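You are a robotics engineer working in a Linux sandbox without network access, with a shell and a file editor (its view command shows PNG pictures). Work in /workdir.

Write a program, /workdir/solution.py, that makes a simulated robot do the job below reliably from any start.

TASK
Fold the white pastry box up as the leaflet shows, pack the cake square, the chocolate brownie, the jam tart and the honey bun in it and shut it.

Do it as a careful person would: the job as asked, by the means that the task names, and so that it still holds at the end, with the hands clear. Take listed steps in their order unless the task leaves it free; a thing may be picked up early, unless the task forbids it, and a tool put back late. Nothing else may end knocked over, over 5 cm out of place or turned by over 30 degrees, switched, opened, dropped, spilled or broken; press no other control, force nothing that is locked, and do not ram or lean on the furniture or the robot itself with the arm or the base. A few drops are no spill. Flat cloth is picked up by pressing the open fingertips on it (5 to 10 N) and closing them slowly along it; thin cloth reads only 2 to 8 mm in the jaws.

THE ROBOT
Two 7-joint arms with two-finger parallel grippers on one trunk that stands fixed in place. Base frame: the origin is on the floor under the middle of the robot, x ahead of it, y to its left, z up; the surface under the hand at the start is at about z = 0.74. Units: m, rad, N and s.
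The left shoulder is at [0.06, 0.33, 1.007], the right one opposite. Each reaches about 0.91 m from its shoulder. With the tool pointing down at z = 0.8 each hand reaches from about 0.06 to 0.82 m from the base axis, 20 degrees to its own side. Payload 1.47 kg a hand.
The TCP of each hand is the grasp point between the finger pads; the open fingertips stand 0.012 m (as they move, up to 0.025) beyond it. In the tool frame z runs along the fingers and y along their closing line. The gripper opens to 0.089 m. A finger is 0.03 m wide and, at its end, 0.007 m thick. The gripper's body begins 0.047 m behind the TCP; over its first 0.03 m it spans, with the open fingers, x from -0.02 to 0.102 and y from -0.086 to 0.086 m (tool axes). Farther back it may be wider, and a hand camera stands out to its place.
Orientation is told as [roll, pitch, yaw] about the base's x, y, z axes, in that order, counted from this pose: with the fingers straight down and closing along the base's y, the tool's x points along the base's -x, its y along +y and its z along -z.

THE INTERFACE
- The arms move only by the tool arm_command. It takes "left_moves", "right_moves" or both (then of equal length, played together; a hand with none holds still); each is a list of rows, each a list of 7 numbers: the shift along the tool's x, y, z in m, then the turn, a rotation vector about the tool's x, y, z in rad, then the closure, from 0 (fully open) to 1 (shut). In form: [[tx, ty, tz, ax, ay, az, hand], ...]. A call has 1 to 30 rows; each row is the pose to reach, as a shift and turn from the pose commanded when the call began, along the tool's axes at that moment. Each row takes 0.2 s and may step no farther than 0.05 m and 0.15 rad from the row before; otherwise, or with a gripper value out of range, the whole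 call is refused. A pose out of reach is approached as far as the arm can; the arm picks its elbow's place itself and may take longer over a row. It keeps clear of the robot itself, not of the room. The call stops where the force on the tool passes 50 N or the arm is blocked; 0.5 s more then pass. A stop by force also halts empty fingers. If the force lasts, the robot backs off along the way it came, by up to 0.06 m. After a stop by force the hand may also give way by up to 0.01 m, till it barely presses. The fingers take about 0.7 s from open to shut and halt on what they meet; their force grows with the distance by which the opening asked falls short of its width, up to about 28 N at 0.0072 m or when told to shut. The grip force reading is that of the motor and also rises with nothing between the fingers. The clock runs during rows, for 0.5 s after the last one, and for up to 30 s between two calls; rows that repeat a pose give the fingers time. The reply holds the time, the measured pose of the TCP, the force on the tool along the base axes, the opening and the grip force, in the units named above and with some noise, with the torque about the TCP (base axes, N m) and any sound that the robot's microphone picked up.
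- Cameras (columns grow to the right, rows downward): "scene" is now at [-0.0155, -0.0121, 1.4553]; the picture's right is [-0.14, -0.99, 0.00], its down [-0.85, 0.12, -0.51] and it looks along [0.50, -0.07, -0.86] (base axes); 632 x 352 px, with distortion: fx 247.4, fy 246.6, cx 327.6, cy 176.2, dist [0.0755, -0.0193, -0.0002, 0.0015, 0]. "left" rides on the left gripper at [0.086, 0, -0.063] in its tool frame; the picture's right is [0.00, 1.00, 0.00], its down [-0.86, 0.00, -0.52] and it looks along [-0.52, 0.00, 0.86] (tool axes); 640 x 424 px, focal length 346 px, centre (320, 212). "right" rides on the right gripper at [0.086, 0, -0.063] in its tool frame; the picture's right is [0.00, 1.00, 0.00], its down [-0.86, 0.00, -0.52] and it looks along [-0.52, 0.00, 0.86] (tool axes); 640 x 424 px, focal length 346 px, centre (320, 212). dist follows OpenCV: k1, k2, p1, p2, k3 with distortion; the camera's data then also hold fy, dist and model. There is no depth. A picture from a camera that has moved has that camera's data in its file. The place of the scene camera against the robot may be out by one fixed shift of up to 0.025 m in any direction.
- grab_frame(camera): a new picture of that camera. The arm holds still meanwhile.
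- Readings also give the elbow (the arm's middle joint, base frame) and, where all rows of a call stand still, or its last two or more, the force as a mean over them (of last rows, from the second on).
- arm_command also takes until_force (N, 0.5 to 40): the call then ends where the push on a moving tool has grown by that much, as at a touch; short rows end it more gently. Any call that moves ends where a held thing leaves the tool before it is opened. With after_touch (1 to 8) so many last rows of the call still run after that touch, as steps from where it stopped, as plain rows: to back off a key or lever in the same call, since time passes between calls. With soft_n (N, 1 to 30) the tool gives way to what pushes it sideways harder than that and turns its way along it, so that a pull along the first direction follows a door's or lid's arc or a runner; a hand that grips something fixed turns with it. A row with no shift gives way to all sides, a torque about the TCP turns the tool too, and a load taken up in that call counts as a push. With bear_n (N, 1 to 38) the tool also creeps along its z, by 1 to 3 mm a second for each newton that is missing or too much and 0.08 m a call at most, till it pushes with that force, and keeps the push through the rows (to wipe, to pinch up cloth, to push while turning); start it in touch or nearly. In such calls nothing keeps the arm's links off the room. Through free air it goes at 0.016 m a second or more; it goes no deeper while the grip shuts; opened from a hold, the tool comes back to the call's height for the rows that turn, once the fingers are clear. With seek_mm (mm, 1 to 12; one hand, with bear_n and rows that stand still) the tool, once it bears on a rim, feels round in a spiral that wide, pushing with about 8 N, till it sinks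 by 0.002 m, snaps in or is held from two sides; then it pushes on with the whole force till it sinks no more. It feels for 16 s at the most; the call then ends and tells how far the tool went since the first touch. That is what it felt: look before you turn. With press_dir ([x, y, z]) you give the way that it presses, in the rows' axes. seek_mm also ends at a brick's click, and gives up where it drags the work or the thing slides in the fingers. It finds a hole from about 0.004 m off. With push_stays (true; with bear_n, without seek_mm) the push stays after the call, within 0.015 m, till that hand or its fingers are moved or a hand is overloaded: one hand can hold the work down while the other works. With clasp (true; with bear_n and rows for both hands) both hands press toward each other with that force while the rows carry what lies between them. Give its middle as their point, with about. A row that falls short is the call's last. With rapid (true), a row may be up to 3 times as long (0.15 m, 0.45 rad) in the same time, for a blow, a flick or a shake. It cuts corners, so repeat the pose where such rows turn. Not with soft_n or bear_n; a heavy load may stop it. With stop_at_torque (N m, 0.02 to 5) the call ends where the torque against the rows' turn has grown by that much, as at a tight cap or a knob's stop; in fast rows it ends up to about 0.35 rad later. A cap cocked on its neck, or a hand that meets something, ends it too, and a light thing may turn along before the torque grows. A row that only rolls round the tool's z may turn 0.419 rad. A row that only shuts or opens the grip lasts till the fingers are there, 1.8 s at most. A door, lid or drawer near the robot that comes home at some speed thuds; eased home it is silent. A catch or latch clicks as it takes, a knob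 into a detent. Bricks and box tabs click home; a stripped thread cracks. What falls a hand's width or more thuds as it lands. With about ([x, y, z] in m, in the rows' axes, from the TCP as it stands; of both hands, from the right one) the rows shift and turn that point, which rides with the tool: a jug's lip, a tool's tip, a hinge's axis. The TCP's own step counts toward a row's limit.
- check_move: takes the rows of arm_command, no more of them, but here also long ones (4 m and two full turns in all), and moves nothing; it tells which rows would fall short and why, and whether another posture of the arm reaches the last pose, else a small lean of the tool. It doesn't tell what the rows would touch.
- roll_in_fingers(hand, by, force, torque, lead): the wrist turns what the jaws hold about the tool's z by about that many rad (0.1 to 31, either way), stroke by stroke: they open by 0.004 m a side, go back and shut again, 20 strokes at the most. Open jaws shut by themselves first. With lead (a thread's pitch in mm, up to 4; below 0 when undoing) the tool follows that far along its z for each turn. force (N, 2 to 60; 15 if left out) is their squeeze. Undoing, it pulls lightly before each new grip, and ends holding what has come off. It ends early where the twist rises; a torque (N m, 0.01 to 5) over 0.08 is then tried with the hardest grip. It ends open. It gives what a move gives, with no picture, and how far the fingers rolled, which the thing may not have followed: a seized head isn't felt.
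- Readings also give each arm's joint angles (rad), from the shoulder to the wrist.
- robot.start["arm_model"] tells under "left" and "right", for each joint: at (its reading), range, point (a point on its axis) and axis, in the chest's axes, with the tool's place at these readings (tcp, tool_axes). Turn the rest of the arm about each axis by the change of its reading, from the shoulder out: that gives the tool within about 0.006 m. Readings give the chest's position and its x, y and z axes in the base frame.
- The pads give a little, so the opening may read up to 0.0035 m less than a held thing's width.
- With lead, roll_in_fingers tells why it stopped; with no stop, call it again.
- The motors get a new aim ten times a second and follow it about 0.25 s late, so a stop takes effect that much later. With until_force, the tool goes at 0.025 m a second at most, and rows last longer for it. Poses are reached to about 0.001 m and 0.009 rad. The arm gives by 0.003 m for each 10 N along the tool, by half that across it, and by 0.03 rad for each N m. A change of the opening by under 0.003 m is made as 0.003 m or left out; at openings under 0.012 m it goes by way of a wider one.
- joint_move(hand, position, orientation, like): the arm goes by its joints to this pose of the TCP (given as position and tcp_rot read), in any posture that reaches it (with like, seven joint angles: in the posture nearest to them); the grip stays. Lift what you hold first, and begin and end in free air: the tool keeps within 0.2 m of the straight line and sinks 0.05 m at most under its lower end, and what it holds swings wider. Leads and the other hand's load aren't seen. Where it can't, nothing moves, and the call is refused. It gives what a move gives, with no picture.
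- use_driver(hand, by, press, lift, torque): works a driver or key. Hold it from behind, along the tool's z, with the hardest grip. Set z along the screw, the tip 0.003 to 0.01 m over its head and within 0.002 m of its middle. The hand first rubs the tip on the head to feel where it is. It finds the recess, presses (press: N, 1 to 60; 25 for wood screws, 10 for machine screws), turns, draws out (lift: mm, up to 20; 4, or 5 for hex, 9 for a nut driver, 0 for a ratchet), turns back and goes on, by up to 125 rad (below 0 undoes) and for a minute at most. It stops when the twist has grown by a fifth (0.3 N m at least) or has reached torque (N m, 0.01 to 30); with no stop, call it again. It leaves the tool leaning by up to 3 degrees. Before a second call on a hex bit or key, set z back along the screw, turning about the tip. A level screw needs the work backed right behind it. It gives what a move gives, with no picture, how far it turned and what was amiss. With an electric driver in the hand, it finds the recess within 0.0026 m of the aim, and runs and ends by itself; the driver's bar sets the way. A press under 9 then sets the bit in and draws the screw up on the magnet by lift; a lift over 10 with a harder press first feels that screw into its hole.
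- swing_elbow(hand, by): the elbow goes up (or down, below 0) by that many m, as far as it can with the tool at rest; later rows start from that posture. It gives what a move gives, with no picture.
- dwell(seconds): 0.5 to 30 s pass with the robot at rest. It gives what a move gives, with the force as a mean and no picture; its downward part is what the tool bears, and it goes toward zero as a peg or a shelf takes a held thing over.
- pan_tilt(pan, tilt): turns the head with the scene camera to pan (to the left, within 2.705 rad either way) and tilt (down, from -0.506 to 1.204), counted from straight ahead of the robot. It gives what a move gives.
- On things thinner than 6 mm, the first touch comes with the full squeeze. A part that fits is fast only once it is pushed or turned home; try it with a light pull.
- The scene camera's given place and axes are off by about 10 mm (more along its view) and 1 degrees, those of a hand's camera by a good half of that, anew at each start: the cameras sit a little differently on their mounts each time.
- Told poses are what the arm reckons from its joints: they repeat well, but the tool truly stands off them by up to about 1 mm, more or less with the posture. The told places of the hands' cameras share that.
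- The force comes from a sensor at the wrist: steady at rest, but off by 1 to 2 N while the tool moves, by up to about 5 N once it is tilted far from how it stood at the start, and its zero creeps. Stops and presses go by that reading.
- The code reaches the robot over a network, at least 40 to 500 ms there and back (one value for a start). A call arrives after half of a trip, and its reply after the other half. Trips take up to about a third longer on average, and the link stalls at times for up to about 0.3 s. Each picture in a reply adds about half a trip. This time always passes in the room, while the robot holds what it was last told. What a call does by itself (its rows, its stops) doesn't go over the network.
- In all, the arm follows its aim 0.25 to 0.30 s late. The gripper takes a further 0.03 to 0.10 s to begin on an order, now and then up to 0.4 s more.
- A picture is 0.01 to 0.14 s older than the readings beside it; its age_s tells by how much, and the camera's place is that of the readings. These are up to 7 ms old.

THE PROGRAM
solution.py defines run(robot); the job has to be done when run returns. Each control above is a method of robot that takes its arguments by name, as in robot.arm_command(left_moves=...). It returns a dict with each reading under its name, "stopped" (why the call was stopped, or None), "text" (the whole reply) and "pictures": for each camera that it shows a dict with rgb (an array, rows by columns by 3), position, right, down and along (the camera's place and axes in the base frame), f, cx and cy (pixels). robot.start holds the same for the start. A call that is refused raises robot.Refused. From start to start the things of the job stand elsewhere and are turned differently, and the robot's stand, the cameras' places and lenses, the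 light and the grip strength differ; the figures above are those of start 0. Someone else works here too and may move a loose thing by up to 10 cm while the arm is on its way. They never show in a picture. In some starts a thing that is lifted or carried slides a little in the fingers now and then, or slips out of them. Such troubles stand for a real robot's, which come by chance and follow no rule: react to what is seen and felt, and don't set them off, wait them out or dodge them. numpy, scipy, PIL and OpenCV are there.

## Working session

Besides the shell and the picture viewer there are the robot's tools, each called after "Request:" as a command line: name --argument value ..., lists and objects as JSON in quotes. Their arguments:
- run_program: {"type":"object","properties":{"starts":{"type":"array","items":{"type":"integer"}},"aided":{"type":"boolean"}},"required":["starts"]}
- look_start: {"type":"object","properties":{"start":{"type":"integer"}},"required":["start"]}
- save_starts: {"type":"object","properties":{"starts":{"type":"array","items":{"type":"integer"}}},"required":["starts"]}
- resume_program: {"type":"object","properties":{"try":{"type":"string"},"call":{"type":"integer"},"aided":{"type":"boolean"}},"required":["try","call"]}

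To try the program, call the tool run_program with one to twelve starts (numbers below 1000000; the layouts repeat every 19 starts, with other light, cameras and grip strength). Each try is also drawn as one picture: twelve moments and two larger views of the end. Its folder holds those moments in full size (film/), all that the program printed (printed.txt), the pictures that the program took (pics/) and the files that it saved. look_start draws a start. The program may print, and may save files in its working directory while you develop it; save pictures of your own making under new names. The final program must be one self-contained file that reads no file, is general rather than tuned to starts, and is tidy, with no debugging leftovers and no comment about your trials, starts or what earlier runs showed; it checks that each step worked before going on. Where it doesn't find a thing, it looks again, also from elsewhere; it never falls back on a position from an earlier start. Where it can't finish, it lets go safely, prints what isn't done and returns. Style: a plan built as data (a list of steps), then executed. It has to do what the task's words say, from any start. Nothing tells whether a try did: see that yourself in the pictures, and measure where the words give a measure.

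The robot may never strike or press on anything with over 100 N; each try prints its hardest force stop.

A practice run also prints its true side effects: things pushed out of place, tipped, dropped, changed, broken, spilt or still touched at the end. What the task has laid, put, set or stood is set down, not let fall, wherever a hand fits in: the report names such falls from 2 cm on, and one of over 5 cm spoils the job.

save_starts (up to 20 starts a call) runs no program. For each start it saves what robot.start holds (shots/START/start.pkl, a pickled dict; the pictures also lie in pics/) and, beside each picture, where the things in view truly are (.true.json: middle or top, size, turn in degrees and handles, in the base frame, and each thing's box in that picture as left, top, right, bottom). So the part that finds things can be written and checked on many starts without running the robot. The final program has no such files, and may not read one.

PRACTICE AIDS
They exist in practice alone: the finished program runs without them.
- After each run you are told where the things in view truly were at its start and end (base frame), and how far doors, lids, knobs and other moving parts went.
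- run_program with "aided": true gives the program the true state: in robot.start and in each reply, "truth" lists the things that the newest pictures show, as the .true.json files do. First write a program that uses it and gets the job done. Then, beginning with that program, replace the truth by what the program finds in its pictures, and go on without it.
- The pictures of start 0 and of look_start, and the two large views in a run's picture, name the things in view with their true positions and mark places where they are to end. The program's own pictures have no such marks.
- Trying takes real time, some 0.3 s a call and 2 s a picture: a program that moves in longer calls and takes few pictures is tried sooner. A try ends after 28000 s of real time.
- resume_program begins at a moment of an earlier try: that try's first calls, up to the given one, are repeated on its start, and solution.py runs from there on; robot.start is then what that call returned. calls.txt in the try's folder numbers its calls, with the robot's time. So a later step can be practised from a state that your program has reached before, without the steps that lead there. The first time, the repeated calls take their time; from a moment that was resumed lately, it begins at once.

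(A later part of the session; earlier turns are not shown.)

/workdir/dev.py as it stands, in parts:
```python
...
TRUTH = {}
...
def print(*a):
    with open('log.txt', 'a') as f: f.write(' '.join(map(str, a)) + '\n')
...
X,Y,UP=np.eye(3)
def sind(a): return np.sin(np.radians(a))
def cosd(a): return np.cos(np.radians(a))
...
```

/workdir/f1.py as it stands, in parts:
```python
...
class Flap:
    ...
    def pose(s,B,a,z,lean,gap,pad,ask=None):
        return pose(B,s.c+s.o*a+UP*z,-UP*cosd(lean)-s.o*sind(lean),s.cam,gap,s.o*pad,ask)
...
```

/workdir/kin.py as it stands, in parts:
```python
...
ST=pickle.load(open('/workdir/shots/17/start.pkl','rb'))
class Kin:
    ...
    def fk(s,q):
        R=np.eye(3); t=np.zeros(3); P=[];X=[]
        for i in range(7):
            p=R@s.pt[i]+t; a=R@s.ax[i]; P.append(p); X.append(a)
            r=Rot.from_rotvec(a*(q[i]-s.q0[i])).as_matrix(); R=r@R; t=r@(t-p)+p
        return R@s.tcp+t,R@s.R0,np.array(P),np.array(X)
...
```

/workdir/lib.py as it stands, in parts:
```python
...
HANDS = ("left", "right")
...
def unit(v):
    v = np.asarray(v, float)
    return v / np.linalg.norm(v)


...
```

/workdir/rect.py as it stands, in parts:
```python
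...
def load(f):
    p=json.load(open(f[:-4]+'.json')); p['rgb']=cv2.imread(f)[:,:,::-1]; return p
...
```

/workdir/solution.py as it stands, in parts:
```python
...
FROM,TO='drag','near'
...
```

```bash
cd /workdir && cat f1.py && cat main.py && cat mk && cat mont && ls runs && cat kin.py
```

```text
class Count:
    def __init__(s,r): s.r=r; s.n=0; s.start=r.start
    def __getattr__(s,k):
        f=getattr(s.r,k)
        if not callable(f) or k=='Refused': return f
        def g(**a):
            s.n+=1; return f(**a)
        return g
class Flap:
    def __init__(s,hinge,out,L,cam): s.c=np.array(hinge,float); s.o=out; s.L=L; s.cam=cam
    def pose(s,B,a,z,lean,gap,pad,ask=None):
        return pose(B,s.c+s.o*a+UP*z,-UP*cosd(lean)-s.o*sind(lean),s.cam,gap,s.o*pad,ask)
    def inner(s,B,D,press,lean,gap,ask=None):
        return s.pose(B,-D,3-press+max(0,-5*sind(lean)),lean,gap,-1,ask)
NEAR=Flap([-81.5,0,0],-X,49.5,Y); FAR=Flap([81.5,0,0],X,49.5,Y)
def goto(A,T,**kw):
    A.move({h:spin(A,h,q) for h,q in T.items()},turn=0.145,step=0.045,**kw)
def rise(A,h,dz=0.1): A.move({h:A.aim[h].shifted([0,0,dz])})
def park(h,B): return B.tip([0,280,230],Z(270)) if h=='left' else B.tip([90,-300,230],Z(-90))
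def st_drag(A):
    B=tbox(); T=np.array([0.205+0.131-0.016,B.o[1]-0.005,0.74])
    drag(A,B,Frame(B.o+(T-B.o)*1.22,-0.2*B.yaw))
def st_lever(A):
    look(A,'scene'); B=tbox()
    hold=lambda z: pose(B,[106,-10,z],-UP*cosd(25)+Y*sind(25)-X*0.25,Y,0)
    def K(b,inter,lean=12,gap=80,h=8,ask=None):
        r=212.5-inter; z=-UP*cosd(lean)+X*sind(lean)
        return pose(B,np.array([81.5-r*cosd(b),0,r*sind(b)])+z*h,z,Y,gap,-X,ask)
    def N(b,lean,r=22,gap=3,ask=0):
        z=-UP*cosd(lean)+X*sind(lean)
        return pose(B,np.array([83.5-163*cosd(b),0,1.5+163*sind(b)])-z*r,z,Y,gap,None,ask)
    goto(A,{'left':K(0,-6).shifted([0,0,0.1]),'right':hold(110)})
    A.move({'left':[K(0,-6).shifted([0,0,0.02]),K(0,-6),K(0,-6)],'right':[hold(20),hold(9),hold(3)]})
    for h in HANDS: br(A,h,'placed',B)
    A.move({'left':[K(0,0),K(0,4),K(0,5),K(8,6),K(16,7,gap=70),K(25,8,gap=60),K(35,8,gap=50),K(45,8,15,gap=40),K(55,7,18,gap=30,h=12),K(63,5,22,gap=24,h=22)]}); br(A,'left','63',B); br(A,'right','63',B)
    A.move({'left':[N(63,24,gap=12,ask=12),N(63,24),N(63,24),N(63,24)]}); br(A,'left','pinch',B); shot(A,'scene','lever')
    A.move({'left':[N(50,20),N(38,15),N(25,10),N(12,5),N(0,0),N(0,-20)],'right':[hold(4),hold(8),hold(25),hold(60),hold(100),hold(120)]}); br(A,'left','down',B)
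    A.move({'left':[N(0,15),N(0,20),N(0,20,gap=30,ask=30),N(0,20,gap=45,ask=45),N(0,20,gap=45,ask=45),N(0,10,100,gap=45,ask=45)]}); br(A,'left','free',B)
def holder(B,h,at,z,lean=15):
    s=1 if h=='left' else -1
    return pose(B,[*at,z],-UP*cosd(lean)-Y*s*sind(lean),-X,0)
def sweep(A,h,F,B,phi0,top,at,log=False):
    L=F.L; o='left' if h=='right' else 'right'; depth=min(14,L*sind(phi0)-2)
    def edge(phi,inter,lean,gap):
        a=(L-inter)*cosd(phi)+1.5*sind(phi); z=1.5+(L-inter)*sind(phi)-1.5*cosd(phi)
        return F.pose(B,a-depth*sind(lean),z-depth*cosd(lean),lean,gap,1)
    def face(phi,lean,gap,r=L-10):
        return F.pose(B,r*cosd(phi)+1.5*sind(phi),1.5+r*sind(phi)-1.5*cosd(phi),lean,gap,1)
    ph=np.linspace(phi0,80,5)
    up=[edge(phi0,-7,18,50),edge(phi0,4,18,50)]+[edge(p,4,l,g) for p,l,g in zip(ph[1:],(18,15,10,5),(45,40,35,30))] if phi0<70 else [face(phi0-15,10,40)]
    up+=[face(p,0,28) for p in np.linspace(100,top,5)]
    goto(A,{h:up[0].shifted([0,0,0.08]),o:holder(B,o,at,90)})
    A.move({h:[up[0].shifted([0,0,0.02]),up[0],up[0]],o:[holder(B,o,at,z) for z in (15,5,-3)]}); br(A,o,'hold',B)
    A.move({h:up+[up[-1]]*2},step=0.02); br(A,h,'top',B)
    A.move({h:up[:-6:-1]+[face(80,0,35),face(80,0,35).shifted([0,0,0.06])]},step=0.02); br(A,h,'rest',B)
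    A.move({o:holder(B,o,at,90)})
def st_far(A):
    look(A,'left'); sweep(A,'right',Flap([81.5,-50,0],X,49.5,-Y),tbox(),ang('left side'),155,(0,60))
def st_near(A):
    look(A,'left'); sweep(A,'left',Flap([-81.5,50,0],-X,49.5,Y),tbox(),ang('right side'),155,(0,-60))
    shot(A,'scene','sides')
STAGES=[st_drag,st_lever,st_far,st_near]
def run(robot):
    robot=Count(robot); A=Arms(robot); note(robot.start)
    if 'white pastry box' not in TRUTH: look(A,'scene','left','right')
    names=[s.__name__[3:] for s in STAGES]
    for s in STAGES[names.index(FROM):names.index(TO)+1]:
        print('==',s.__name__,'after call',robot.n); s(A)
    print('== end',robot.n)
#!/bin/bash
# mk FROM TO files...
cd /workdir; f=$1; t=$2; shift 2; (cat lib.py dev.py "$@"; echo "FROM,TO='$f','$t'"; cat main.py) > solution.py; python3 -m py_compile solution.py
#!/usr/bin/env python3
import sys,glob,cv2,numpy as np,os
# mont RUNNUM cols scale [names...]
d=sorted(glob.glob(f'/workdir/runs/{int(sys.argv[1]):03d}_*'))[0]
cols=int(sys.argv[2]); sc=float(sys.argv[3])
fs=[f for n in sys.argv[4:] for f in sorted(glob.glob(f'{d}/s_{n}.png'))] or sorted(glob.glob(d+'/s_*.png'))
ims=[]
for f in fs:
    im=cv2.imread(f)
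    if im.shape[0]==352 and os.environ.get('CROP'):
        x,y,w=map(int,os.environ['CROP'].split(',')); im=im[y:y+w*424//640,x:x+w]
    im=cv2.resize(im,(int(640*sc),int(424*sc)),interpolation=cv2.INTER_CUBIC if sc>=1 else cv2.INTER_AREA)
    cv2.putText(im,os.path.basename(f)[2:-4],(4,16),0,0.55,(0,255,255),1); ims.append(im)
while len(ims)%cols: ims.append(ims[0]*0)
cv2.imwrite('/workdir/v/a.png',np.vstack([np.hstack(ims[i:i+cols]) for i in range(0,len(ims),cols)]))
002_start1
003_start5
004_start5
005_start5
006_start13
007_start5
008_start5
009_start5
010_start15
011_start15
012_start15
013_start15
014_start15
015_start17
016_start17
017_start18
018_start17
019_start17
020_start17
021_start17
022_start17
023_start17
024_start17
025_start17
026_start17
import pickle,numpy as np
from lib import *
ST=pickle.load(open('/workdir/shots/17/start.pkl','rb'))
class Kin:
    def __init__(s,h,st=ST):
        m=st['arm_model'][h]; s.q0=np.array(m['at']); s.rng=np.array(m['range']); c=np.array([0,0,1.007])
        s.pt=np.array(m['point'])+c; s.ax=np.array([unit(a) for a in m['axis']]); s.tcp=np.array(m['tcp'])+c; s.R0=np.array(m['tool_axes']).T
        R=Rot.from_euler('xyz',st[h+'_tcp_rot']).as_matrix()@DOWN
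        if np.abs(R-s.R0).max()>0.02: s.R0=s.R0.T
    def fk(s,q):
        R=np.eye(3); t=np.zeros(3); P=[];X=[]
        for i in range(7):
            p=R@s.pt[i]+t; a=R@s.ax[i]; P.append(p); X.append(a)
            r=Rot.from_rotvec(a*(q[i]-s.q0[i])).as_matrix(); R=r@R; t=r@(t-p)+p
        return R@s.tcp+t,R@s.R0,np.array(P),np.array(X)
    def ik(s,pose,q,n=60,margin=0.03):
        q=np.array(q,float)
        for i in range(n):
            p,R,P,X=s.fk(q); e=np.r_[pose.p-p,0.3*Rot.from_matrix(pose.R@R.T).as_rotvec()]
            if np.linalg.norm(e)<2e-4: break
            J=np.vstack([np.cross(X,p-P).T,0.3*X.T]); free=np.ones(7,bool)
            for k in range(3):
                Jf=J*free; dq=Jf.T@np.linalg.solve(Jf@Jf.T+1e-4*np.eye(6),e)
                bad=((q+dq<s.rng[:,0]+margin)|(q+dq>s.rng[:,1]-margin))&free
                if not bad.any(): break
                free&=~bad
            dq*=min(1,0.3/max(np.abs(dq).max(),1e-9)); q=np.clip(q+dq,s.rng[:,0]+margin,s.rng[:,1]-margin)
        return q,np.linalg.norm(e)
if __name__=='__main__':
    np.set_printoptions(precision=3,suppress=True)
    K=Kin('right'); 
    for q in (K.q0,np.zeros(7),[1.581, -0.714, -1.077, 3.114, -1.304, 0.737, 0.147]):
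        p,R,P,X=K.fk(q); print(p,R[:,2]); print(P.T)
```

```bash
cd /workdir && ls runs/026_start17 runs/026_start17/film && cat runs/026_start17/log.txt | cut -c1-260 && ls start0/pics shots/17 shots/17/pics
```

```text
runs/026_start17:
calls.txt
film
film.png
log.txt
pics
printed.txt
s_lever.png
s_sides.png
solution.py

runs/026_start17/film:
00_0s.png
01_7s.png
02_8s.png
03_14s.png
04_21s.png
05_23s.png
06_37s.png
07_43s.png
08_52s.png
09_59s.png
10_63s.png
11_63s.png
== st_drag after call 0
dragged L [ -0.6  60.5 120.3] F [ 0.1 -0.2  0.7] g0/17N    d [12.9 -0.7] 1 t0
dragged R [  -0.8 -220.2  120.1] F [-0.   0.1  0. ] g0/19N    d [12.9 -0.7] 1 t0
== st_lever after call 2
placed L [-97.2   0.4   0.9] F [-0.2  0.1  0.2] g80/0N    d [0. 0.] 0 t0
placed R [105.1 -10.5   8.6] F [-4.5 -2.7 19.6] g0/18N    d [0. 0.] 0 t0
63 L [  2.2  -1.3 170.4] F [-5.2 -0.3  1.3] g25/2N  Ls=54 Rs=9 fw=1 bw=24 Lw=5  d [44.  0.] -1 t59
63 R [110.2 -10.4  10.5] F [ 1.  -1.8 20.9] g0/19N  Ls=54 Rs=9 fw=1 bw=24 Lw=5  d [44.  0.] -1 t59
pinch L [ -3.8  -1.4 167.5] F [-4.8  0.1  0.8] g3/21N  Ls=54 Rs=7 fw=1 bw=24 Lw=5  d [46.  0.] -1 t60
  shot scene lever Ls=54 fw=1 bw=24 lid=7 Lw=5 box=[0.365, -0.172, 0.817] 179.0 tilt 60
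down L [-72.8  -0.1  22.2] F [0.1 0.1 1.3] g3/21N  Ls=27 Rbe=-6 fw=1 bw=6  d [2. 2.] 0 t0
free L [-98.5  -0.1 100.8] F [0.2 0.1 0.1] g45/0N  Ls=27 Rbe=-2 fw=1 bw=6  d [2. 2.] 0 t0
== st_far after call 11
hold L [ 0.1 59.   3.6] F [-2.1  3.5 12.1] g0/20N  Ls=27 Rs=55 Rbe=-2 fw=1 bw=6 lid=-1 Lw=1  d [ 1. -1.] 0 t0
top R [ 36.2 -48.8  24.7] F [ 2.4 -1.1  9.4] g29/2N  Ls=138 Rs=54 Lfe=-7 Lbe=-7 Rbe=-2 bw=3 lid=-2 Lw=1  d [-4. -2.] -3 t0
rest R [ 71.5 -50.3 100.4] F [ 0.1  0.1 -0.3] g34/0N  Ls=72 Rs=54 Lfe=-1 Lbe=-2 Rbe=-2 bw=4 lid=-2 Lw=1  d [-4. -2.] -3 t0
== st_near after call 18
hold R [ 21.4 -40.   48.5] F [0.5 0.5 0.5] g0/20N stops so far: 2, the hardest at 66 N | stopped in row 17 (left hand): the force on the tool passed its limit at 66 N (the readings are from after the stop) (hand on the o Ls=72 Rs=54 Lfe=-1 Lbe=-2 Rbe=-2 bw=4 l
top L [-104.8   12.6   62. ] F [-1.1 -1.2  0.1] g50/0N stops so far: 3, the hardest at 66 N | stopped in row 7 (right hand): the force on the tool passed its limit at 56 N (the readings are from after the stop) (hand on the o Ls=72 Rs=54 Lfe=-1 Lbe=-2 Rbe=-2 b
rest L [-81.3  23.9  31.3] F [-4.9 -2.  -0.2] g28/0N stops so far: 4, the hardest at 66 N | stopped in row 6 (left hand): the force on the tool passed its limit at 58 N (the readings are from after the stop) (hand on the ot Ls=72 Rs=41 Lfe=-1 Lbe=-2 Rbe=-1 bw=
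  shot scene sides Ls=72 Rs=42 Lfe=-1 Lbe=-2 Rbe=-1 bw=4 lid=-2 Lw=1 box=[0.318, -0.17, 0.741] 179.0 tilt 0
== end 25
shots/17:
pics
start.pkl

shots/17/pics:
000_left.json
000_left.png
000_left.true.json
000_right.json
000_right.png
000_right.true.json
000_scene.json
000_scene.png
000_scene.true.json

start0/pics:
000_left.json
000_left.png
000_right.json
000_right.png
000_scene.json
000_scene.png
```

View /workdir/start0/pics/000_scene.png

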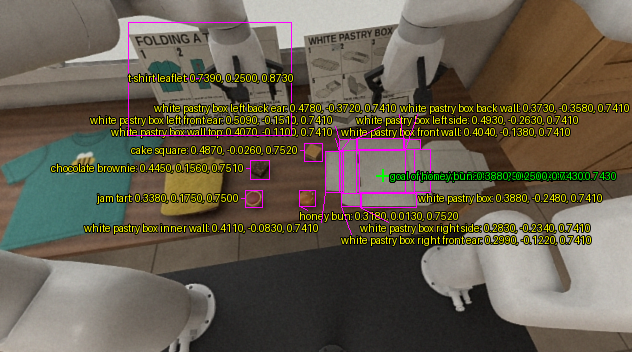

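```bash
cd /workdir && python3 -c "
import json
for x in json.load(open('shots/17/pics/000_scene.true.json')) if isinstance(json.load(open('shots/17/pics/000_scene.true.json')),list) else json.load(open('shots/17/pics/000_scene.true.json')).items(): print(json.dumps(x)[:600])
"; ls v pics | head -40; cat runs/026_start17/printed.txt | head -30
```

```text
["time_s", 0.0]
["things", [{"name": "white pastry box", "centre": [0.383, -0.165, 0.741], "size": [0.163, 0.173, 0.003], "yaw": -176.0, "tilt": 0, "foot_top_z": [0.74, 0.743], "box": [358, 160, 419, 207]}, {"name": "cake square", "centre": [0.535, 0.1, 0.752], "size": [0.045, 0.045, 0.024], "yaw": 143.0, "tilt": 0, "foot_top_z": [0.74, 0.764], "box": [299, 131, 317, 148]}, {"name": "white pastry box inside", "top": [0.383, -0.167, 0.743], "size": [0.136, 0.136], "yaw": -176.0}, {"name": "chocolate brownie", "centre": [0.423, 0.258, 0.751], "size": [0.048, 0.042, 0.022], "yaw": 101.0, "tilt": 0, "foot_top_z":
pics:

v:
a.png
all0.png
all18.png
all9.png
```

View /workdir/runs/026_start17/film.png

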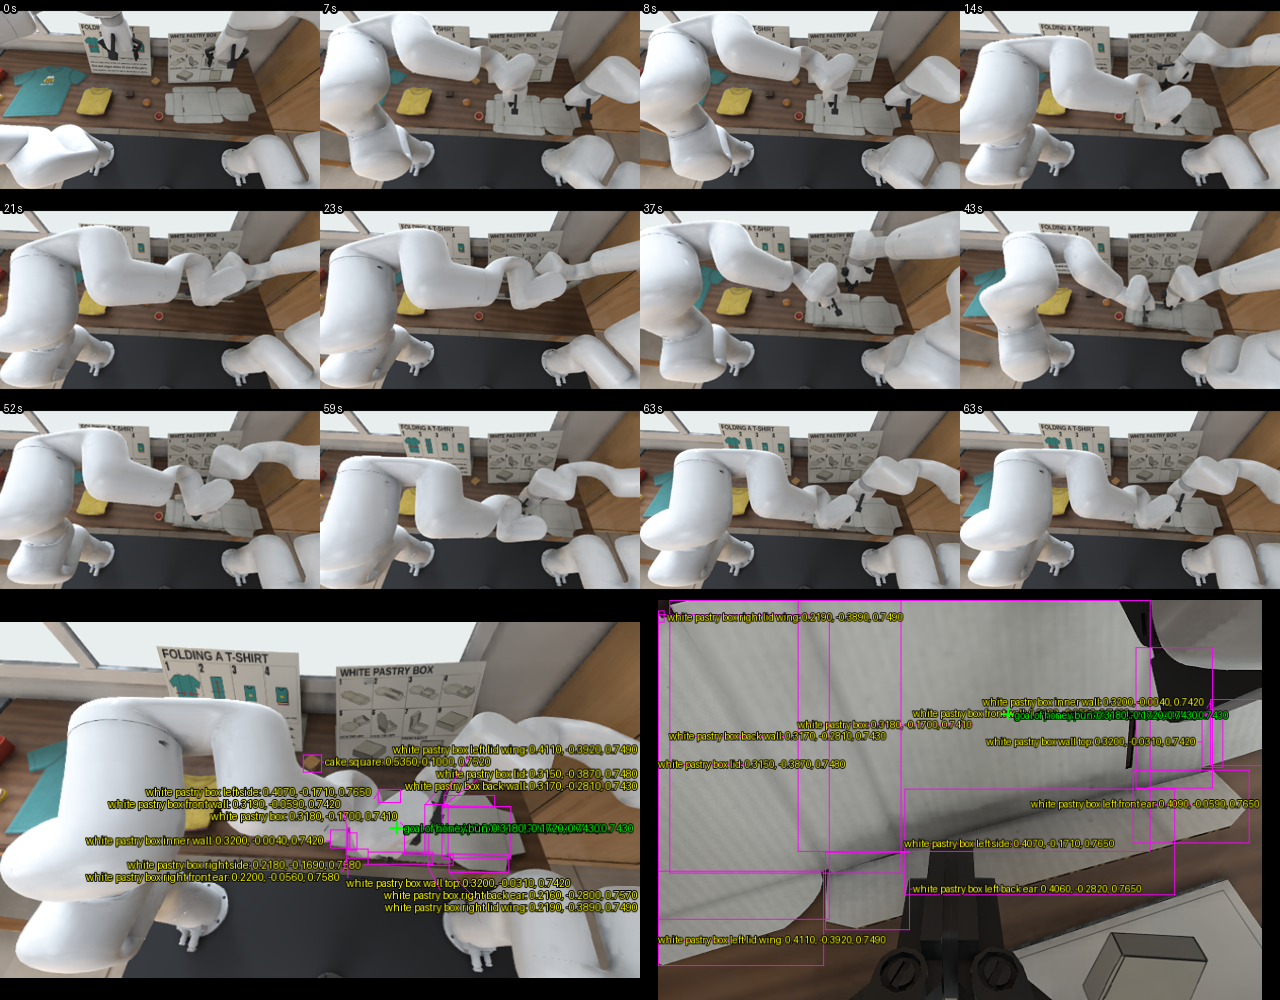

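```bash
cd /workdir && python3 -c "
import json
d=json.load(open('shots/17/pics/000_scene.true.json'))
for x in d['things']: print(json.dumps(x)[:420])
print([k for k in d])
"; tail -5 runs/026_start17/calls.txt | cut -c1-200; ls runs/026_start17/pics
```

```text
{"name": "white pastry box", "centre": [0.383, -0.165, 0.741], "size": [0.163, 0.173, 0.003], "yaw": -176.0, "tilt": 0, "foot_top_z": [0.74, 0.743], "box": [358, 160, 419, 207]}
{"name": "cake square", "centre": [0.535, 0.1, 0.752], "size": [0.045, 0.045, 0.024], "yaw": 143.0, "tilt": 0, "foot_top_z": [0.74, 0.764], "box": [299, 131, 317, 148]}
{"name": "white pastry box inside", "top": [0.383, -0.167, 0.743], "size": [0.136, 0.136], "yaw": -176.0}
{"name": "chocolate brownie", "centre": [0.423, 0.258, 0.751], "size": [0.048, 0.042, 0.022], "yaw": 101.0, "tilt": 0, "foot_top_z": [0.74, 0.762], "box": [248, 157, 265, 172]}
{"name": "jam tart", "centre": [0.279, 0.058, 0.75], "size": [0.05, 0.05, 0.021], "yaw": 169.0, "tilt": 0, "foot_top_z": [0.74, 0.761], "box": [305, 200, 322, 216]}
{"name": "honey bun", "centre": [0.369, 0.143, 0.752], "size": [0.051, 0.051, 0.024], "yaw": 29.0, "tilt": 0, "foot_top_z": [0.74, 0.764], "box": [281, 173, 298, 189]}
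{"name": "box leaflet", "centre": [0.647, -0.187, 0.873], "size": [0.42, 0.193, 0.265], "yaw": -85.0, "tilt": 0, "foot_top_z": [0.74, 1.005], "box": [331, 40, 463, 143]}
{"name": "white pastry box back wall", "centre": [0.39, -0.276, 0.741], "moves": "turns", "axis": [-1.0, -0.07, 0.0], "pivot": [0.389, -0.251, 0.741], "now": -0.0, "shut_open": [90.0, 0.0], "box": [411, 160, 437, 206]}
{"name": "white pastry box left back ear", "centre": [0.496, -0.269, 0.741], "handles": [[0.488, -0.29, 0.741]], "moves": "turns", "axis": [-1.0, -0.07, 0.0], "pivot": [0.495, -0.241, 0.741], "now": 0.0, "shut_open": [90.0, 0.0], "box": [407, 149, 427, 160]}
{"name": "white pastry box left side", "centre": [0.489, -0.158, 0.741], "moves": "turns", "axis": [0.07, -1.0, 0.0], "pivot": [0.465, -0.16, 0.741], "now": 0.0, "shut_open": [90.0, 0.0], "box": [357, 149, 410, 161]}
{"name": "white pastry box right back ear", "centre": [0.285, -0.282, 0.741], "handles": [[0.29, -0.303, 0.741]], "moves": "turns", "axis": [-1.0, -0.07, 0.0], "pivot": [0.282, -0.255, 0.741], "now": 0.0, "shut_open": [90.0, 0.0], "box": [419, 207, 441, 221]}
{"name": "white pastry box lid", "centre": [0.397, -0.382, 0.741], "moves": "turns", "axis": [-1.0, -0.07, 0.0], "pivot": [0.392, -0.3, 0.741], "now": 0.0, "shut_open": [90.0, 0.0], "box": [427, 161, 494, 206]}
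{"name": "white pastry box left lid wing", "centre": [0.493, -0.379, 0.741], "handles": [[0.508, -0.389, 0.741]], "moves": "turns", "axis": [0.07, -1.0, 0.0], "pivot": [0.474, -0.377, 0.741], "now": 0.0, "shut_open": [90.0, 0.0], "box": [428, 151, 475, 162]}
{"name": "white pastry box right side", "centre": [0.277, -0.172, 0.741], "moves": "turns", "axis": [-0.07, 1.0, 0.0], "pivot": [0.302, -0.17, 0.741], "now": 0.0, "shut_open": [90.0, 0.0], "box": [362, 206, 422, 223]}
{"name": "white pastry box front wall", "centre": [0.376, -0.054, 0.741], "moves": "turns", "axis": [1.0, 0.07, 0.0], "pivot": [0.378, -0.079, 0.741], "now": -0.0, "shut_open": [90.0, 0.0], "box": [342, 161, 361, 208]}
{"name": "white pastry box left front ear", "centre": [0.482, -0.046, 0.741], "handles": [[0.47, -0.024, 0.741]], "moves": "turns", "axis": [1.0, 0.07, 0.0], "pivot": [0.484, -0.075, 0.741], "now": -0.0, "shut_open": [90.0, 0.0], "box": [340, 150, 359, 161]}
['time_s', 'things']
21 56.4 s arm_command
22 58.5 s arm_command
23 60.4 s arm_command
24 62.4 s arm_command
25 62.6 s grab_frame
000_left.json
000_left.png
000_right.json
000_right.png
000_scene.json
000_scene.png
004_scene.json
004_scene.png
012_scene.json
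012_scene.png
016_left.json
016_left.png
025_left.json
025_left.png
033_scene.json
033_scene.png
```

```bash
cd /workdir && cat rect.py; python3 - <<'E'
import cv2
im=cv2.imread('shots/17/pics/000_right.png'); print(im.shape)
E
ls runs/*/s_*.png | head -50
```

```text
import cv2,numpy as np,json,sys
def load(f):
    p=json.load(open(f[:-4]+'.json')); p['rgb']=cv2.imread(f)[:,:,::-1]; return p
def project(p,P):
    R=np.array([p['right'],p['down'],p['along']]); c=(P-np.array(p['position']))@R.T
    uv,_=cv2.projectPoints(c.reshape(-1,3),np.zeros(3),np.zeros(3),np.array([[p['f'],0,p['cx']],[0,p.get('fy',p['f']),p['cy']],[0,0,1.]]),np.array(p.get('dist',[0]*5),float))
    return uv.reshape(P.shape[:-1]+(2,)).astype(np.float32)
def rect(p,x0,x1,y0,y1,res,z=0.74,grid=0.02):
    xs=np.arange(x1,x0,-res); ys=np.arange(y1,y0,-res)
    X,Y=np.meshgrid(xs,ys,indexing='ij'); uv=project(p,np.stack([X,Y,0*X+z],-1))
    im=cv2.remap(p['rgb'][:,:,::-1].copy(),uv[...,0],uv[...,1],cv2.INTER_CUBIC)
    im=np.clip((im/255.)**0.6*255,0,255).astype(np.uint8)
    for x in np.arange(np.ceil(x0/grid)*grid,x1,grid):
        r=int(round((x1-x)/res)); cv2.line(im,(0,r),(25,r),(0,255,255)); cv2.putText(im,f'{x:.2f}',(26,r+4),0,0.4,(0,255,255))
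    return im
if __name__=='__main__':
    cv2.imwrite('v/a.png',rect(load(sys.argv[1]),*map(float,sys.argv[2:])))
(424, 640, 3)
runs/004_start5/s_g0_0.5.png
runs/004_start5/s_g0_0.png
runs/004_start5/s_g0_1.png
runs/004_start5/s_g90_0.5.png
runs/004_start5/s_g90_0.png
runs/004_start5/s_g90_1.png
runs/004_start5/s_own.png
runs/005_start5/s_0.png
runs/005_start5/s_1.png
runs/005_start5/s_2.png
runs/007_start5/s_1.png
runs/007_start5/s_2.png
runs/007_start5/s_3.png
runs/008_start5/s_1.png
runs/008_start5/s_2.png
runs/008_start5/s_3.png
runs/009_start5/s_1.png
runs/009_start5/s_2.png
runs/012_start15/s_1.png
runs/012_start15/s_2.png
runs/013_start15/s_1.png
runs/014_start15/s_1.png
runs/014_start15/s_2.png
runs/014_start15/s_3.png
runs/015_start17/s_1.png
runs/015_start17/s_2.png
runs/015_start17/s_3.png
runs/016_start17/s_1.png
runs/016_start17/s_2.png
runs/016_start17/s_3.png
runs/017_start18/s_1.png
runs/017_start18/s_2.png
runs/018_start17/s_0.png
runs/018_start17/s_1.png
runs/018_start17/s_2.png
runs/018_start17/s_3.png
runs/018_start17/s_4.png
runs/019_start17/s_0.png
runs/019_start17/s_1.png
runs/019_start17/s_2.png
runs/019_start17/s_3.png
runs/019_start17/s_4.png
runs/020_start17/s_2.png
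runs/020_start17/s_4.png
runs/021_start17/s_1.png
runs/021_start17/s_2.png
runs/021_start17/s_3.png
runs/021_start17/s_4.png
runs/024_start17/s_lever.png
runs/024_start17/s_sides.png
```

```bash
cd /workdir
cat e7.py | cut -c1-250; cut -c1-200 runs/023_start17/log.txt | tail -22
```

```text
def run(robot):
    A=Arms(robot); note(robot.start); h='left'; look(A,h); B=tbox()
    o=-X; cam=Y
    def P(l,g,r,ask=None): 
        d=UP*cosd(l)+o*sind(l)
        return pose(B,o*81.5+UP*1.5+d*r,-d,cam,g,None,ask)
    br(A,h,'start',B)
    for l,w in ((-30,1),(-36,1),(-36,20),(-42,1),(-50,1)):
        A.move({h:[P(20,30,20)]+[P(20,3,20,0)]*3+[P(l,3,20,0)]}); robot.dwell(seconds=w); A.move({h:[P(l,3,20,0)]}); br(A,h,(l,w),B); print('   M',B.R.T@np.array(A.last['left_moment'])*100)
        A.move({h:[P(13,3,20,0),P(13,40,20),P(13,40,20),P(13,40,20)]}); br(A,h,'open',B)
start L [-95.5   0.9   5.2] F [0.1 1.1 3.3] g20/0N  Rs=46  d [0. 0.] 0 t0
(-30, 1) L [-68.1  -2.9  26.2] F [ 3.2 -1.1 10.8] g3/22N  Rs=119  d [ 0.1 -4. ] 0 t0
   M [ 25.   -2.6 -12. ]
open L [-86.7  -0.3  20.1] F [0.1 0.2 0.4] g40/0N  Rs=66  d [ 2.1 -3. ] 0 t0
(-36, 1) L [-69.7  -0.9  17.3] F [ 0.2 -0.1  2.9] g3/21N  Rs=126  d [ 0.1 -4. ] 0 t0
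   M [ -6.8 -12.1  -1. ]
open L [-86.1  -0.5  19.7] F [-0.2  0.1  0.4] g40/0N  Rs=73  d [ 1.1 -4. ] 1 t0
(-36, 20) L [-69.9  -0.5  17.1] F [1.1 0.7 2.5] g3/20N  Rs=126  d [ 0.1 -5. ] 0 t0
   M [-20.9  -7.4   9. ]
open L [-86.8  -0.6  19.2] F [-0.1 -0.1  0.1] g40/0N  Rs=74  d [ 0.1 -5. ] 0 t0
(-42, 1) L [-68.4  -0.5  15.6] F [0.7 0.2 1. ] g3/21N  Rs=132  d [ 1.1 -5. ] 0 t0
   M [-9.9 -6.2  0. ]
open L [-86.   -0.8  20.1] F [-0.3 -0.3  0.6] g40/0N  Rs=77  d [-0.9 -4. ] 0 t0
(-50, 1) L [-66.4  -0.8  13.7] F [ 1.5 -0.6  3.3] g3/21N  Rs=139 Rfe=-6 Rbe=-7  d [ 1.1 -5. ] 0 t0
   M [ -6.6 -21.1  -3. ]
open L [-86.3  -0.6  19.8] F [ 0.  -0.1  0.3] g40/0N  Rs=80 Rfe=-1 Rbe=-1  d [ 0.1 -3. ] 0 t0
```

```bash
cd /workdir && python3 - <<'E'
import json,glob,numpy as np
for s in range(19):
    T={}
    for f in glob.glob(f'shots/{s}/pics/*.true.json'):
        for x in json.load(open(f))['things']: T[x['name']]=x
    b=T['white pastry box']; l=T['box leaflet']; a=np.radians(l['yaw']+90); n=np.array([np.cos(a),np.sin(a)])
    lb=np.array(l['centre'][:2])-0.0965*n
    d=(lb-np.array(b['centre'][:2]))@n
    P=[T[k]['centre'][:2] for k in('cake square','chocolate brownie','jam tart','honey bun') if k in T]
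    print(s,'box',b['centre'][:2],b['yaw']%360-180,'leaf',lb.round(3),l['yaw']+90,'d',round(d,3),'z',b['foot_top_z'][0],'past',sorted(P,key=lambda p:p[1])[:3])
E
```

```text
Traceback (most recent call last):
  File "<stdin>", line 6, in <module>
KeyError: 'box leaflet'
```

```bash
cd /workdir && python3 - <<'E'
import json,glob,numpy as np
for s in range(19):
    T={}
    for f in glob.glob(f'shots/{s}/pics/*.true.json'):
        for x in json.load(open(f))['things']: T[x['name']]=x
    b=T['white pastry box']; l=T.get('box leaflet')
    P=[T[k]['centre'][:2] for k in('cake square','chocolate brownie','jam tart','honey bun') if k in T]
    if l:
        a=np.radians(l['yaw']+90); n=np.array([np.cos(a),np.sin(a)])
        lb=np.array(l['centre'][:2])-0.0965*n
        d=(lb-np.array(b['centre'][:2]))@n
        ls=f"leaf {lb.round(3)} {l['yaw']+90} d {d:.3f}"
    else: ls=str([k for k in T if 'leaf' in k])
    print(s,'box',b['centre'][:2],b['yaw']%360-180,ls,'z',b['foot_top_z'][0],'past',sorted(P,key=lambda p:p[1])[:3])
E
```

```text
0 box [0.388, -0.248] -8.0 ['t-shirt leaflet'] z 0.74 past [[0.487, -0.026], [0.318, 0.013], [0.445, 0.156]]
1 box [0.439, -0.166] -16.0 [] z 0.74 past [[0.319, 0.035], [0.544, 0.113], [0.438, 0.163]]
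2 box [0.454, -0.206] -9.0 leaf [ 0.6   -0.233] -5.0 d 0.148 z 0.74 past [[0.641, 0.042], [0.342, 0.079], [0.492, 0.086]]
3 box [0.426, -0.116] -14.0 [] z 0.74 past [[0.348, 0.153], [0.578, 0.166], [0.445, 0.227]]
4 box [0.393, -0.148] -12.0 leaf [ 0.564 -0.185] -1.0 d 0.171 z 0.74 past [[0.257, 0.083], [0.411, 0.146], [0.329, 0.177]]
5 box [0.375, -0.214] -1.0 leaf [ 0.56 -0.28] -4.0 d 0.189 z 0.74 past [[0.517, 0.07], [0.266, 0.071], [0.36, 0.121]]
6 box [0.318, -0.004] -5.0 leaf [ 0.503 -0.181] -8.0 d 0.208 z 0.74 past [[0.493, 0.188], [0.471, 0.282], [0.542, 0.287]]
7 box [0.52, -0.183] -11.0 leaf [ 0.653 -0.296] -5.0 d 0.142 z 0.74 past [[0.348, -0.048], [0.594, 0.082], [0.372, 0.099]]
8 box [0.368, -0.248] -3.0 ['t-shirt leaflet'] z 0.74 past [[0.486, 0.001], [0.525, 0.1], [0.401, 0.108]]
9 box [0.443, -0.153] -26.0 leaf [ 0.604 -0.203] -3.0 d 0.163 z 0.74 past [[0.313, 0.032], [0.426, 0.114], [0.449, 0.207]]
10 box [0.362, -0.235] -18.0 leaf [ 0.56  -0.316] -1.0 d 0.199 z 0.74 past [[0.244, 0.023], [0.521, 0.03], [0.329, 0.038]]
11 box [0.396, -0.165] 16.0 leaf [ 0.595 -0.102] 2.0 d 0.201 z 0.74 past [[0.42, 0.122], [0.323, 0.124], [0.523, 0.231]]
12 box [0.462, -0.034] -17.0 leaf [ 0.622 -0.086] -2.0 d 0.161 z 0.74 past [[0.415, 0.213], [0.329, 0.224], [0.562, 0.239]]
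13 box [0.417, -0.251] 2.0 leaf [ 0.573 -0.302] -2.0 d 0.157 z 0.74 past [[0.464, 0.018], [0.336, 0.024], [0.499, 0.161]]
14 box [0.403, -0.147] -15.0 ['t-shirt leaflet'] z 0.74 past [[0.491, 0.095], [0.357, 0.108], [0.312, 0.216]]
15 box [0.503, -0.2] -9.0 leaf [ 0.666 -0.315] 0.0 d 0.162 z 0.74 past [[0.362, 0.029], [0.487, 0.113], [0.406, 0.163]]
16 box [0.382, -0.308] 1.0 leaf [ 0.54  -0.359] 3.0 d 0.155 z 0.74 past [[0.401, -0.049], [0.516, -0.019], [0.312, 0.067]]
17 box [0.383, -0.165] 4.0 leaf [ 0.551 -0.195] 5.0 d 0.165 z 0.74 past [[0.279, 0.058], [0.535, 0.1], [0.369, 0.143]]
18 box [0.48, -0.14] -3.0 ['t-shirt leaflet'] z 0.74 past [[0.537, 0.125], [0.423, 0.221], [0.594, 0.251]]
```

```bash
cd /workdir && python3 - <<'E'
from kin import *
np.set_printoptions(precision=3,suppress=True,linewidth=150)
for h in HANDS:
    K=Kin(h); p,R,P,X=K.fk(K.q0); print(h,K.q0,K.rng.T); print(p); print(P.T); print(X.T)
print(ST['arm_model'].keys(), [k for k in ST if k not in('pictures',)])
E
grep -h "joint angles" runs/026_start17/*.txt | head -3; ls runs/026_start17/film; cat runs/026_start17/pics/016_left.json | head -c 600
```

```text
left [ 0.664 -0.351 -0.261  2.088 -0.091  1.391 -2.708] [[-3.054 -2.025 -3.054 -0.052 -3.054 -1.658 -3.054]
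 [ 3.054  2.059  3.054  3.159  3.054  3.107  3.054]]
[0.417 0.2   1.069]
[[ 0.06   0.06  -0.019  0.027  0.348  0.348  0.417]
 [ 0.33   0.33   0.392  0.373  0.232  0.232  0.2  ]
 [ 1.007  1.007  1.282  1.3    1.315  1.315  1.218]]
[[ 0.     0.616  0.271  0.404 -0.893  0.421 -0.003]
 [ 0.     0.788 -0.212  0.91   0.414  0.907  0.   ]
 [-1.     0.    -0.939 -0.089  0.176  0.001  1.   ]]
right [ 1.659 -0.766 -1.023  2.124 -0.637  1.499 -2.3  ] [[-3.054 -2.025 -3.054 -0.052 -3.054 -1.658 -3.054]
 [ 3.054  2.059  3.054  3.159  3.054  3.107  3.054]]
[ 0.436 -0.224  1.028]
[[ 0.06   0.06   0.078  0.121  0.385  0.385  0.436]
 [-0.33  -0.33  -0.532 -0.509 -0.281 -0.281 -0.224]
 [ 1.007  1.007  1.218  1.237  1.275  1.275  1.178]]
[[ 0.    -0.996  0.061 -0.572  0.664 -0.747  0.001]
 [ 0.    -0.088 -0.691  0.567  0.745  0.665 -0.001]
 [ 1.     0.     0.721  0.592 -0.072 -0.001 -1.   ]]
dict_keys(['left', 'right']) ['stopped', 'text', 'time', 'left_position', 'left_tcp_rot', 'left_contact_force', 'left_moment', 'left_finger_gap', 'left_gripper_force', 'left_joint angles', 'left_elbow', 'right_position', 'right_tcp_rot', 'right_contact_force', 'right_moment', 'right_finger_gap', 'right_gripper_force', 'right_joint angles', 'right_elbow', 'chest position', 'chest axes', 'head pan, tilt', 'arm_model']
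00_0s.png
01_7s.png
02_8s.png
03_14s.png
04_21s.png
05_23s.png
06_37s.png
07_43s.png
08_52s.png
09_59s.png
10_63s.png
11_63s.png
{"position": [0.2068, -0.0849, 0.9253], "right": [0.9841, -0.0017, 0.1773], "down": [-0.0932, -0.8557, 0.509], "along": [0.1509, -0.5175, -0.8423], "f": 346.5, "cx": 320.0, "cy": 212.0, "age_s": 0.029}
```

View /workdir/runs/026_start17/film/07_43s.png

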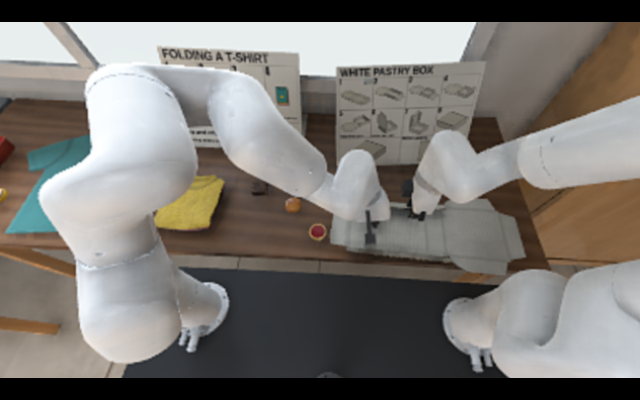

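```bash
cd /workdir && cat > geom.py <<'E'

class Kin:
    def __init__(s,h,st):
        m=st['arm_model'][h]; s.q0=np.array(m['at']); s.rng=np.array(m['range']); c=np.array([0,0,1.007])
        s.pt=np.array(m['point'])+c; s.ax=np.array([unit(a) for a in m['axis']]); s.tcp=np.array(m['tcp'])+c; s.R0=np.array(m['tool_axes']).T
    def fk(s,q):
        R=np.eye(3); t=np.zeros(3); P=[];X=[]
        for i in range(7):
            p=R@s.pt[i]+t; a=R@s.ax[i]; P.append(p); X.append(a)
            r=cv2.Rodrigues(a*(q[i]-s.q0[i]))[0]; R=r@R; t=r@(t-p)+p
        return R@s.tcp+t,R@s.R0,np.array(P),np.array(X)
    def ik(s,pose,q,n=25,margin=0.03):
        q=np.array(q,float)
        for i in range(n):
            p,R,P,X=s.fk(q); e=np.r_[pose.p-p,0.3*cv2.Rodrigues(pose.R@R.T)[0].ravel()]
            if np.linalg.norm(e)<5e-4: break
            J=np.vstack([np.cross(X,p-P).T,0.3*X.T]); free=np.ones(7,bool)
            for k in range(3):
                Jf=J*free; dq=Jf.T@np.linalg.solve(Jf@Jf.T+1e-4*np.eye(6),e)
                bad=((q+dq<s.rng[:,0]+margin)|(q+dq>s.rng[:,1]-margin))&free
                if not bad.any(): break
                free&=~bad
            dq*=min(1,0.3/max(np.abs(dq).max(),1e-9)); q=np.clip(q+dq,s.rng[:,0]+margin,s.rng[:,1]-margin)
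        return q,np.linalg.norm(e)
def hand_balls(q):
    g=(1-q.grip)*88.9
    b=[(0,s*y,z,r) for s in(-1,1) for y,z,r in((g/2+4,2,13),(g/2+12,-22,17),(g*0.4+33,-55,20),(g*0.22+32,-80,22),(22,-90,30),(14,-120,38))]
    b+=[(0,0,-150,42),(0,0,-195,45),(0,0,-247,52),(88,0,-72,29),(60,0,-112,25)]
    b=np.array(b,float)/1000
    return q.p+b[:,:3]@q.R.T,b[:,3]
def arm_balls(K,q):
    p,R,P,Xa=K.fk(q); s,e,w=P[1],P[3],P[5]
    c=[s-[0,0,z] for z in(0.2,0.1)]+[s,s+Xa[1]*0.04,s-Xa[1]*0.04]+[s+(e-s)*t for t in(.3,.55,.8,1)]+[e+(w-e)*t for t in(.2,.4,.6,.8,1)]
    return np.array(c),np.array([.065,.06,.065,.06,.06,.052,.052,.055,.065,.06,.05,.045,.048,.052])
def apart(a,b):
    return 1000*(np.linalg.norm(a[0][:,None]-b[0][None],axis=2)-a[1][:,None]-b[1][None]).min()
def leaf_gap(b,leaf):
    o,n=leaf; nn=np.array([n[0]*cosd(20),n[1]*cosd(20),-sind(20)]); u=np.array([n[0]*sind(20),n[1]*sind(20),cosd(20)])
    d=b[0]-o; over=np.maximum(0,d@u-0.282); side=np.maximum(0,np.abs(d@np.array([-n[1],n[0],0]))-0.21)
    dist=-(d@nn); out=np.hypot(over,side)
    return 1000*(np.where(out>0,np.hypot(dist,out),dist)-b[1]).min()
def clearance(K,q,aim,rows,leaf):
    n=len(next(iter(rows.values()))); w={}; q=dict(q)
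    def keep(k,v,i):
        if v<w.get(k,(1e9,))[0]: w[k]=(v,i)
    arm={h:arm_balls(K[h],q[h]) for h in HANDS}
    for i in range(n):
        P={h:rows[h][i] if h in rows else aim[h] for h in HANDS}; H={h:hand_balls(P[h]) for h in HANDS}
        for h in rows:
            q[h],e=K[h].ik(P[h],q[h]); arm[h]=arm_balls(K[h],q[h]); keep('ik'+h[0],20-e*1e4,i)
            keep('tab'+h[0],10+1000*(H[h][0][:,2]-H[h][1]-0.74)[[2,3,4,5,8,9,10,11,15,16]].min(),i)
            if leaf: keep('leaf'+h[0],min(leaf_gap(H[h],leaf),leaf_gap(arm[h],leaf)),i)
        keep('hh',apart(H['left'],H['right']),i)
        keep('Lh-Ra',apart(H['left'],arm['right']),i); keep('Rh-La',apart(H['right'],arm['left']),i); keep('aa',apart(arm['left'],arm['right']),i)
    return q,' '.join(f'{k}={v:.0f}@{i+1}/{n}' for k,(v,i) in w.items() if v<12)
def leaflet():
    l=TRUTH.get('box leaflet')
    if not l: return None
    n=np.array([cosd(l['yaw']+90),sind(l['yaw']+90)]); return np.r_[np.array(l['centre'][:2])-0.0965*n,0.74],n
E
cat > sim.py <<'E'
# dry run: python3 sim.py START [box x y yaw] ; runs solution.py stages against a fake robot and prints clearances
import sys,pickle,json,glob,builtins,numpy as np
src=open('/workdir/solution.py').read()
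G={'__name__':'s'}; exec(src,G); G['print']=builtins.print; G['DRY']=True
s=int(sys.argv[1]); st=pickle.load(open(f'/workdir/shots/{s}/start.pkl','rb'))
T=[x for f in glob.glob(f'/workdir/shots/{s}/pics/*.true.json') for x in json.load(open(f))['things']]
G['note']({'truth':T}); TR=G['TRUTH']
for a in sys.argv[2:]:
    k,v=a.split('=')
    if k=='box':
        x,y,w=map(float,v.split(',')); TR['white pastry box'].update(centre=[x,y,0.741],yaw=w+180)
    else: TR.setdefault({b:a for a,b in G['SHORT'].items()}[k],{})['now']=float(v)
for a in G['SHORT']: TR.setdefault(a,{'now':0.0})
K={h:G['Kin'](h,st) for h in G['HANDS']}
class Fake:
    start=st
    def __getattr__(s,k): return lambda **a: dict(st,pictures={c:{} for c in('scene','left','right')})
Arms=G['Arms']; Q={h:st[h+'_joint angles'] for h in G['HANDS']}
def move(A,paths,step=0.035,turn=0.12,**o):
    global Q
    paths={h:p if isinstance(p,list) else [p] for h,p in paths.items()}
    rows=A.rows(paths,step,turn); Q,msg=G['clearance'](K,Q,A.aim,rows,G['leaflet']())
    f=sys._getframe(1); f=f.f_back if f.f_code.co_name in('goto','rise') else f
    if msg: print('  ',f.f_code.co_name,f.f_lineno-LINE0,msg)
    for h in rows: A.aim[h]=rows[h][-1]
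LINE0=src[:src.index('class Count')].count('\n')
Arms.move=move
for k in('br','shot','look'): G[k]=lambda *a,**k:None
G['run'](Fake())
E
cat > mk <<'E'
#!/bin/bash
# mk FROM TO files...
cd /workdir; f=$1; t=$2; shift 2; (cat lib.py dev.py geom.py "$@"; echo "FROM,TO='$f','$t'"; cat main.py) > solution.py; python3 -m py_compile solution.py
E
./mk lever near f1.py && python3 sim.py 17 box=0.32,-0.17,0 Ls=27 Rs=55
```

```text
== st_lever after call 0
== st_far after call 0
== st_near after call 0
   sweep 52 hh=-35@15/34
== end 0
```

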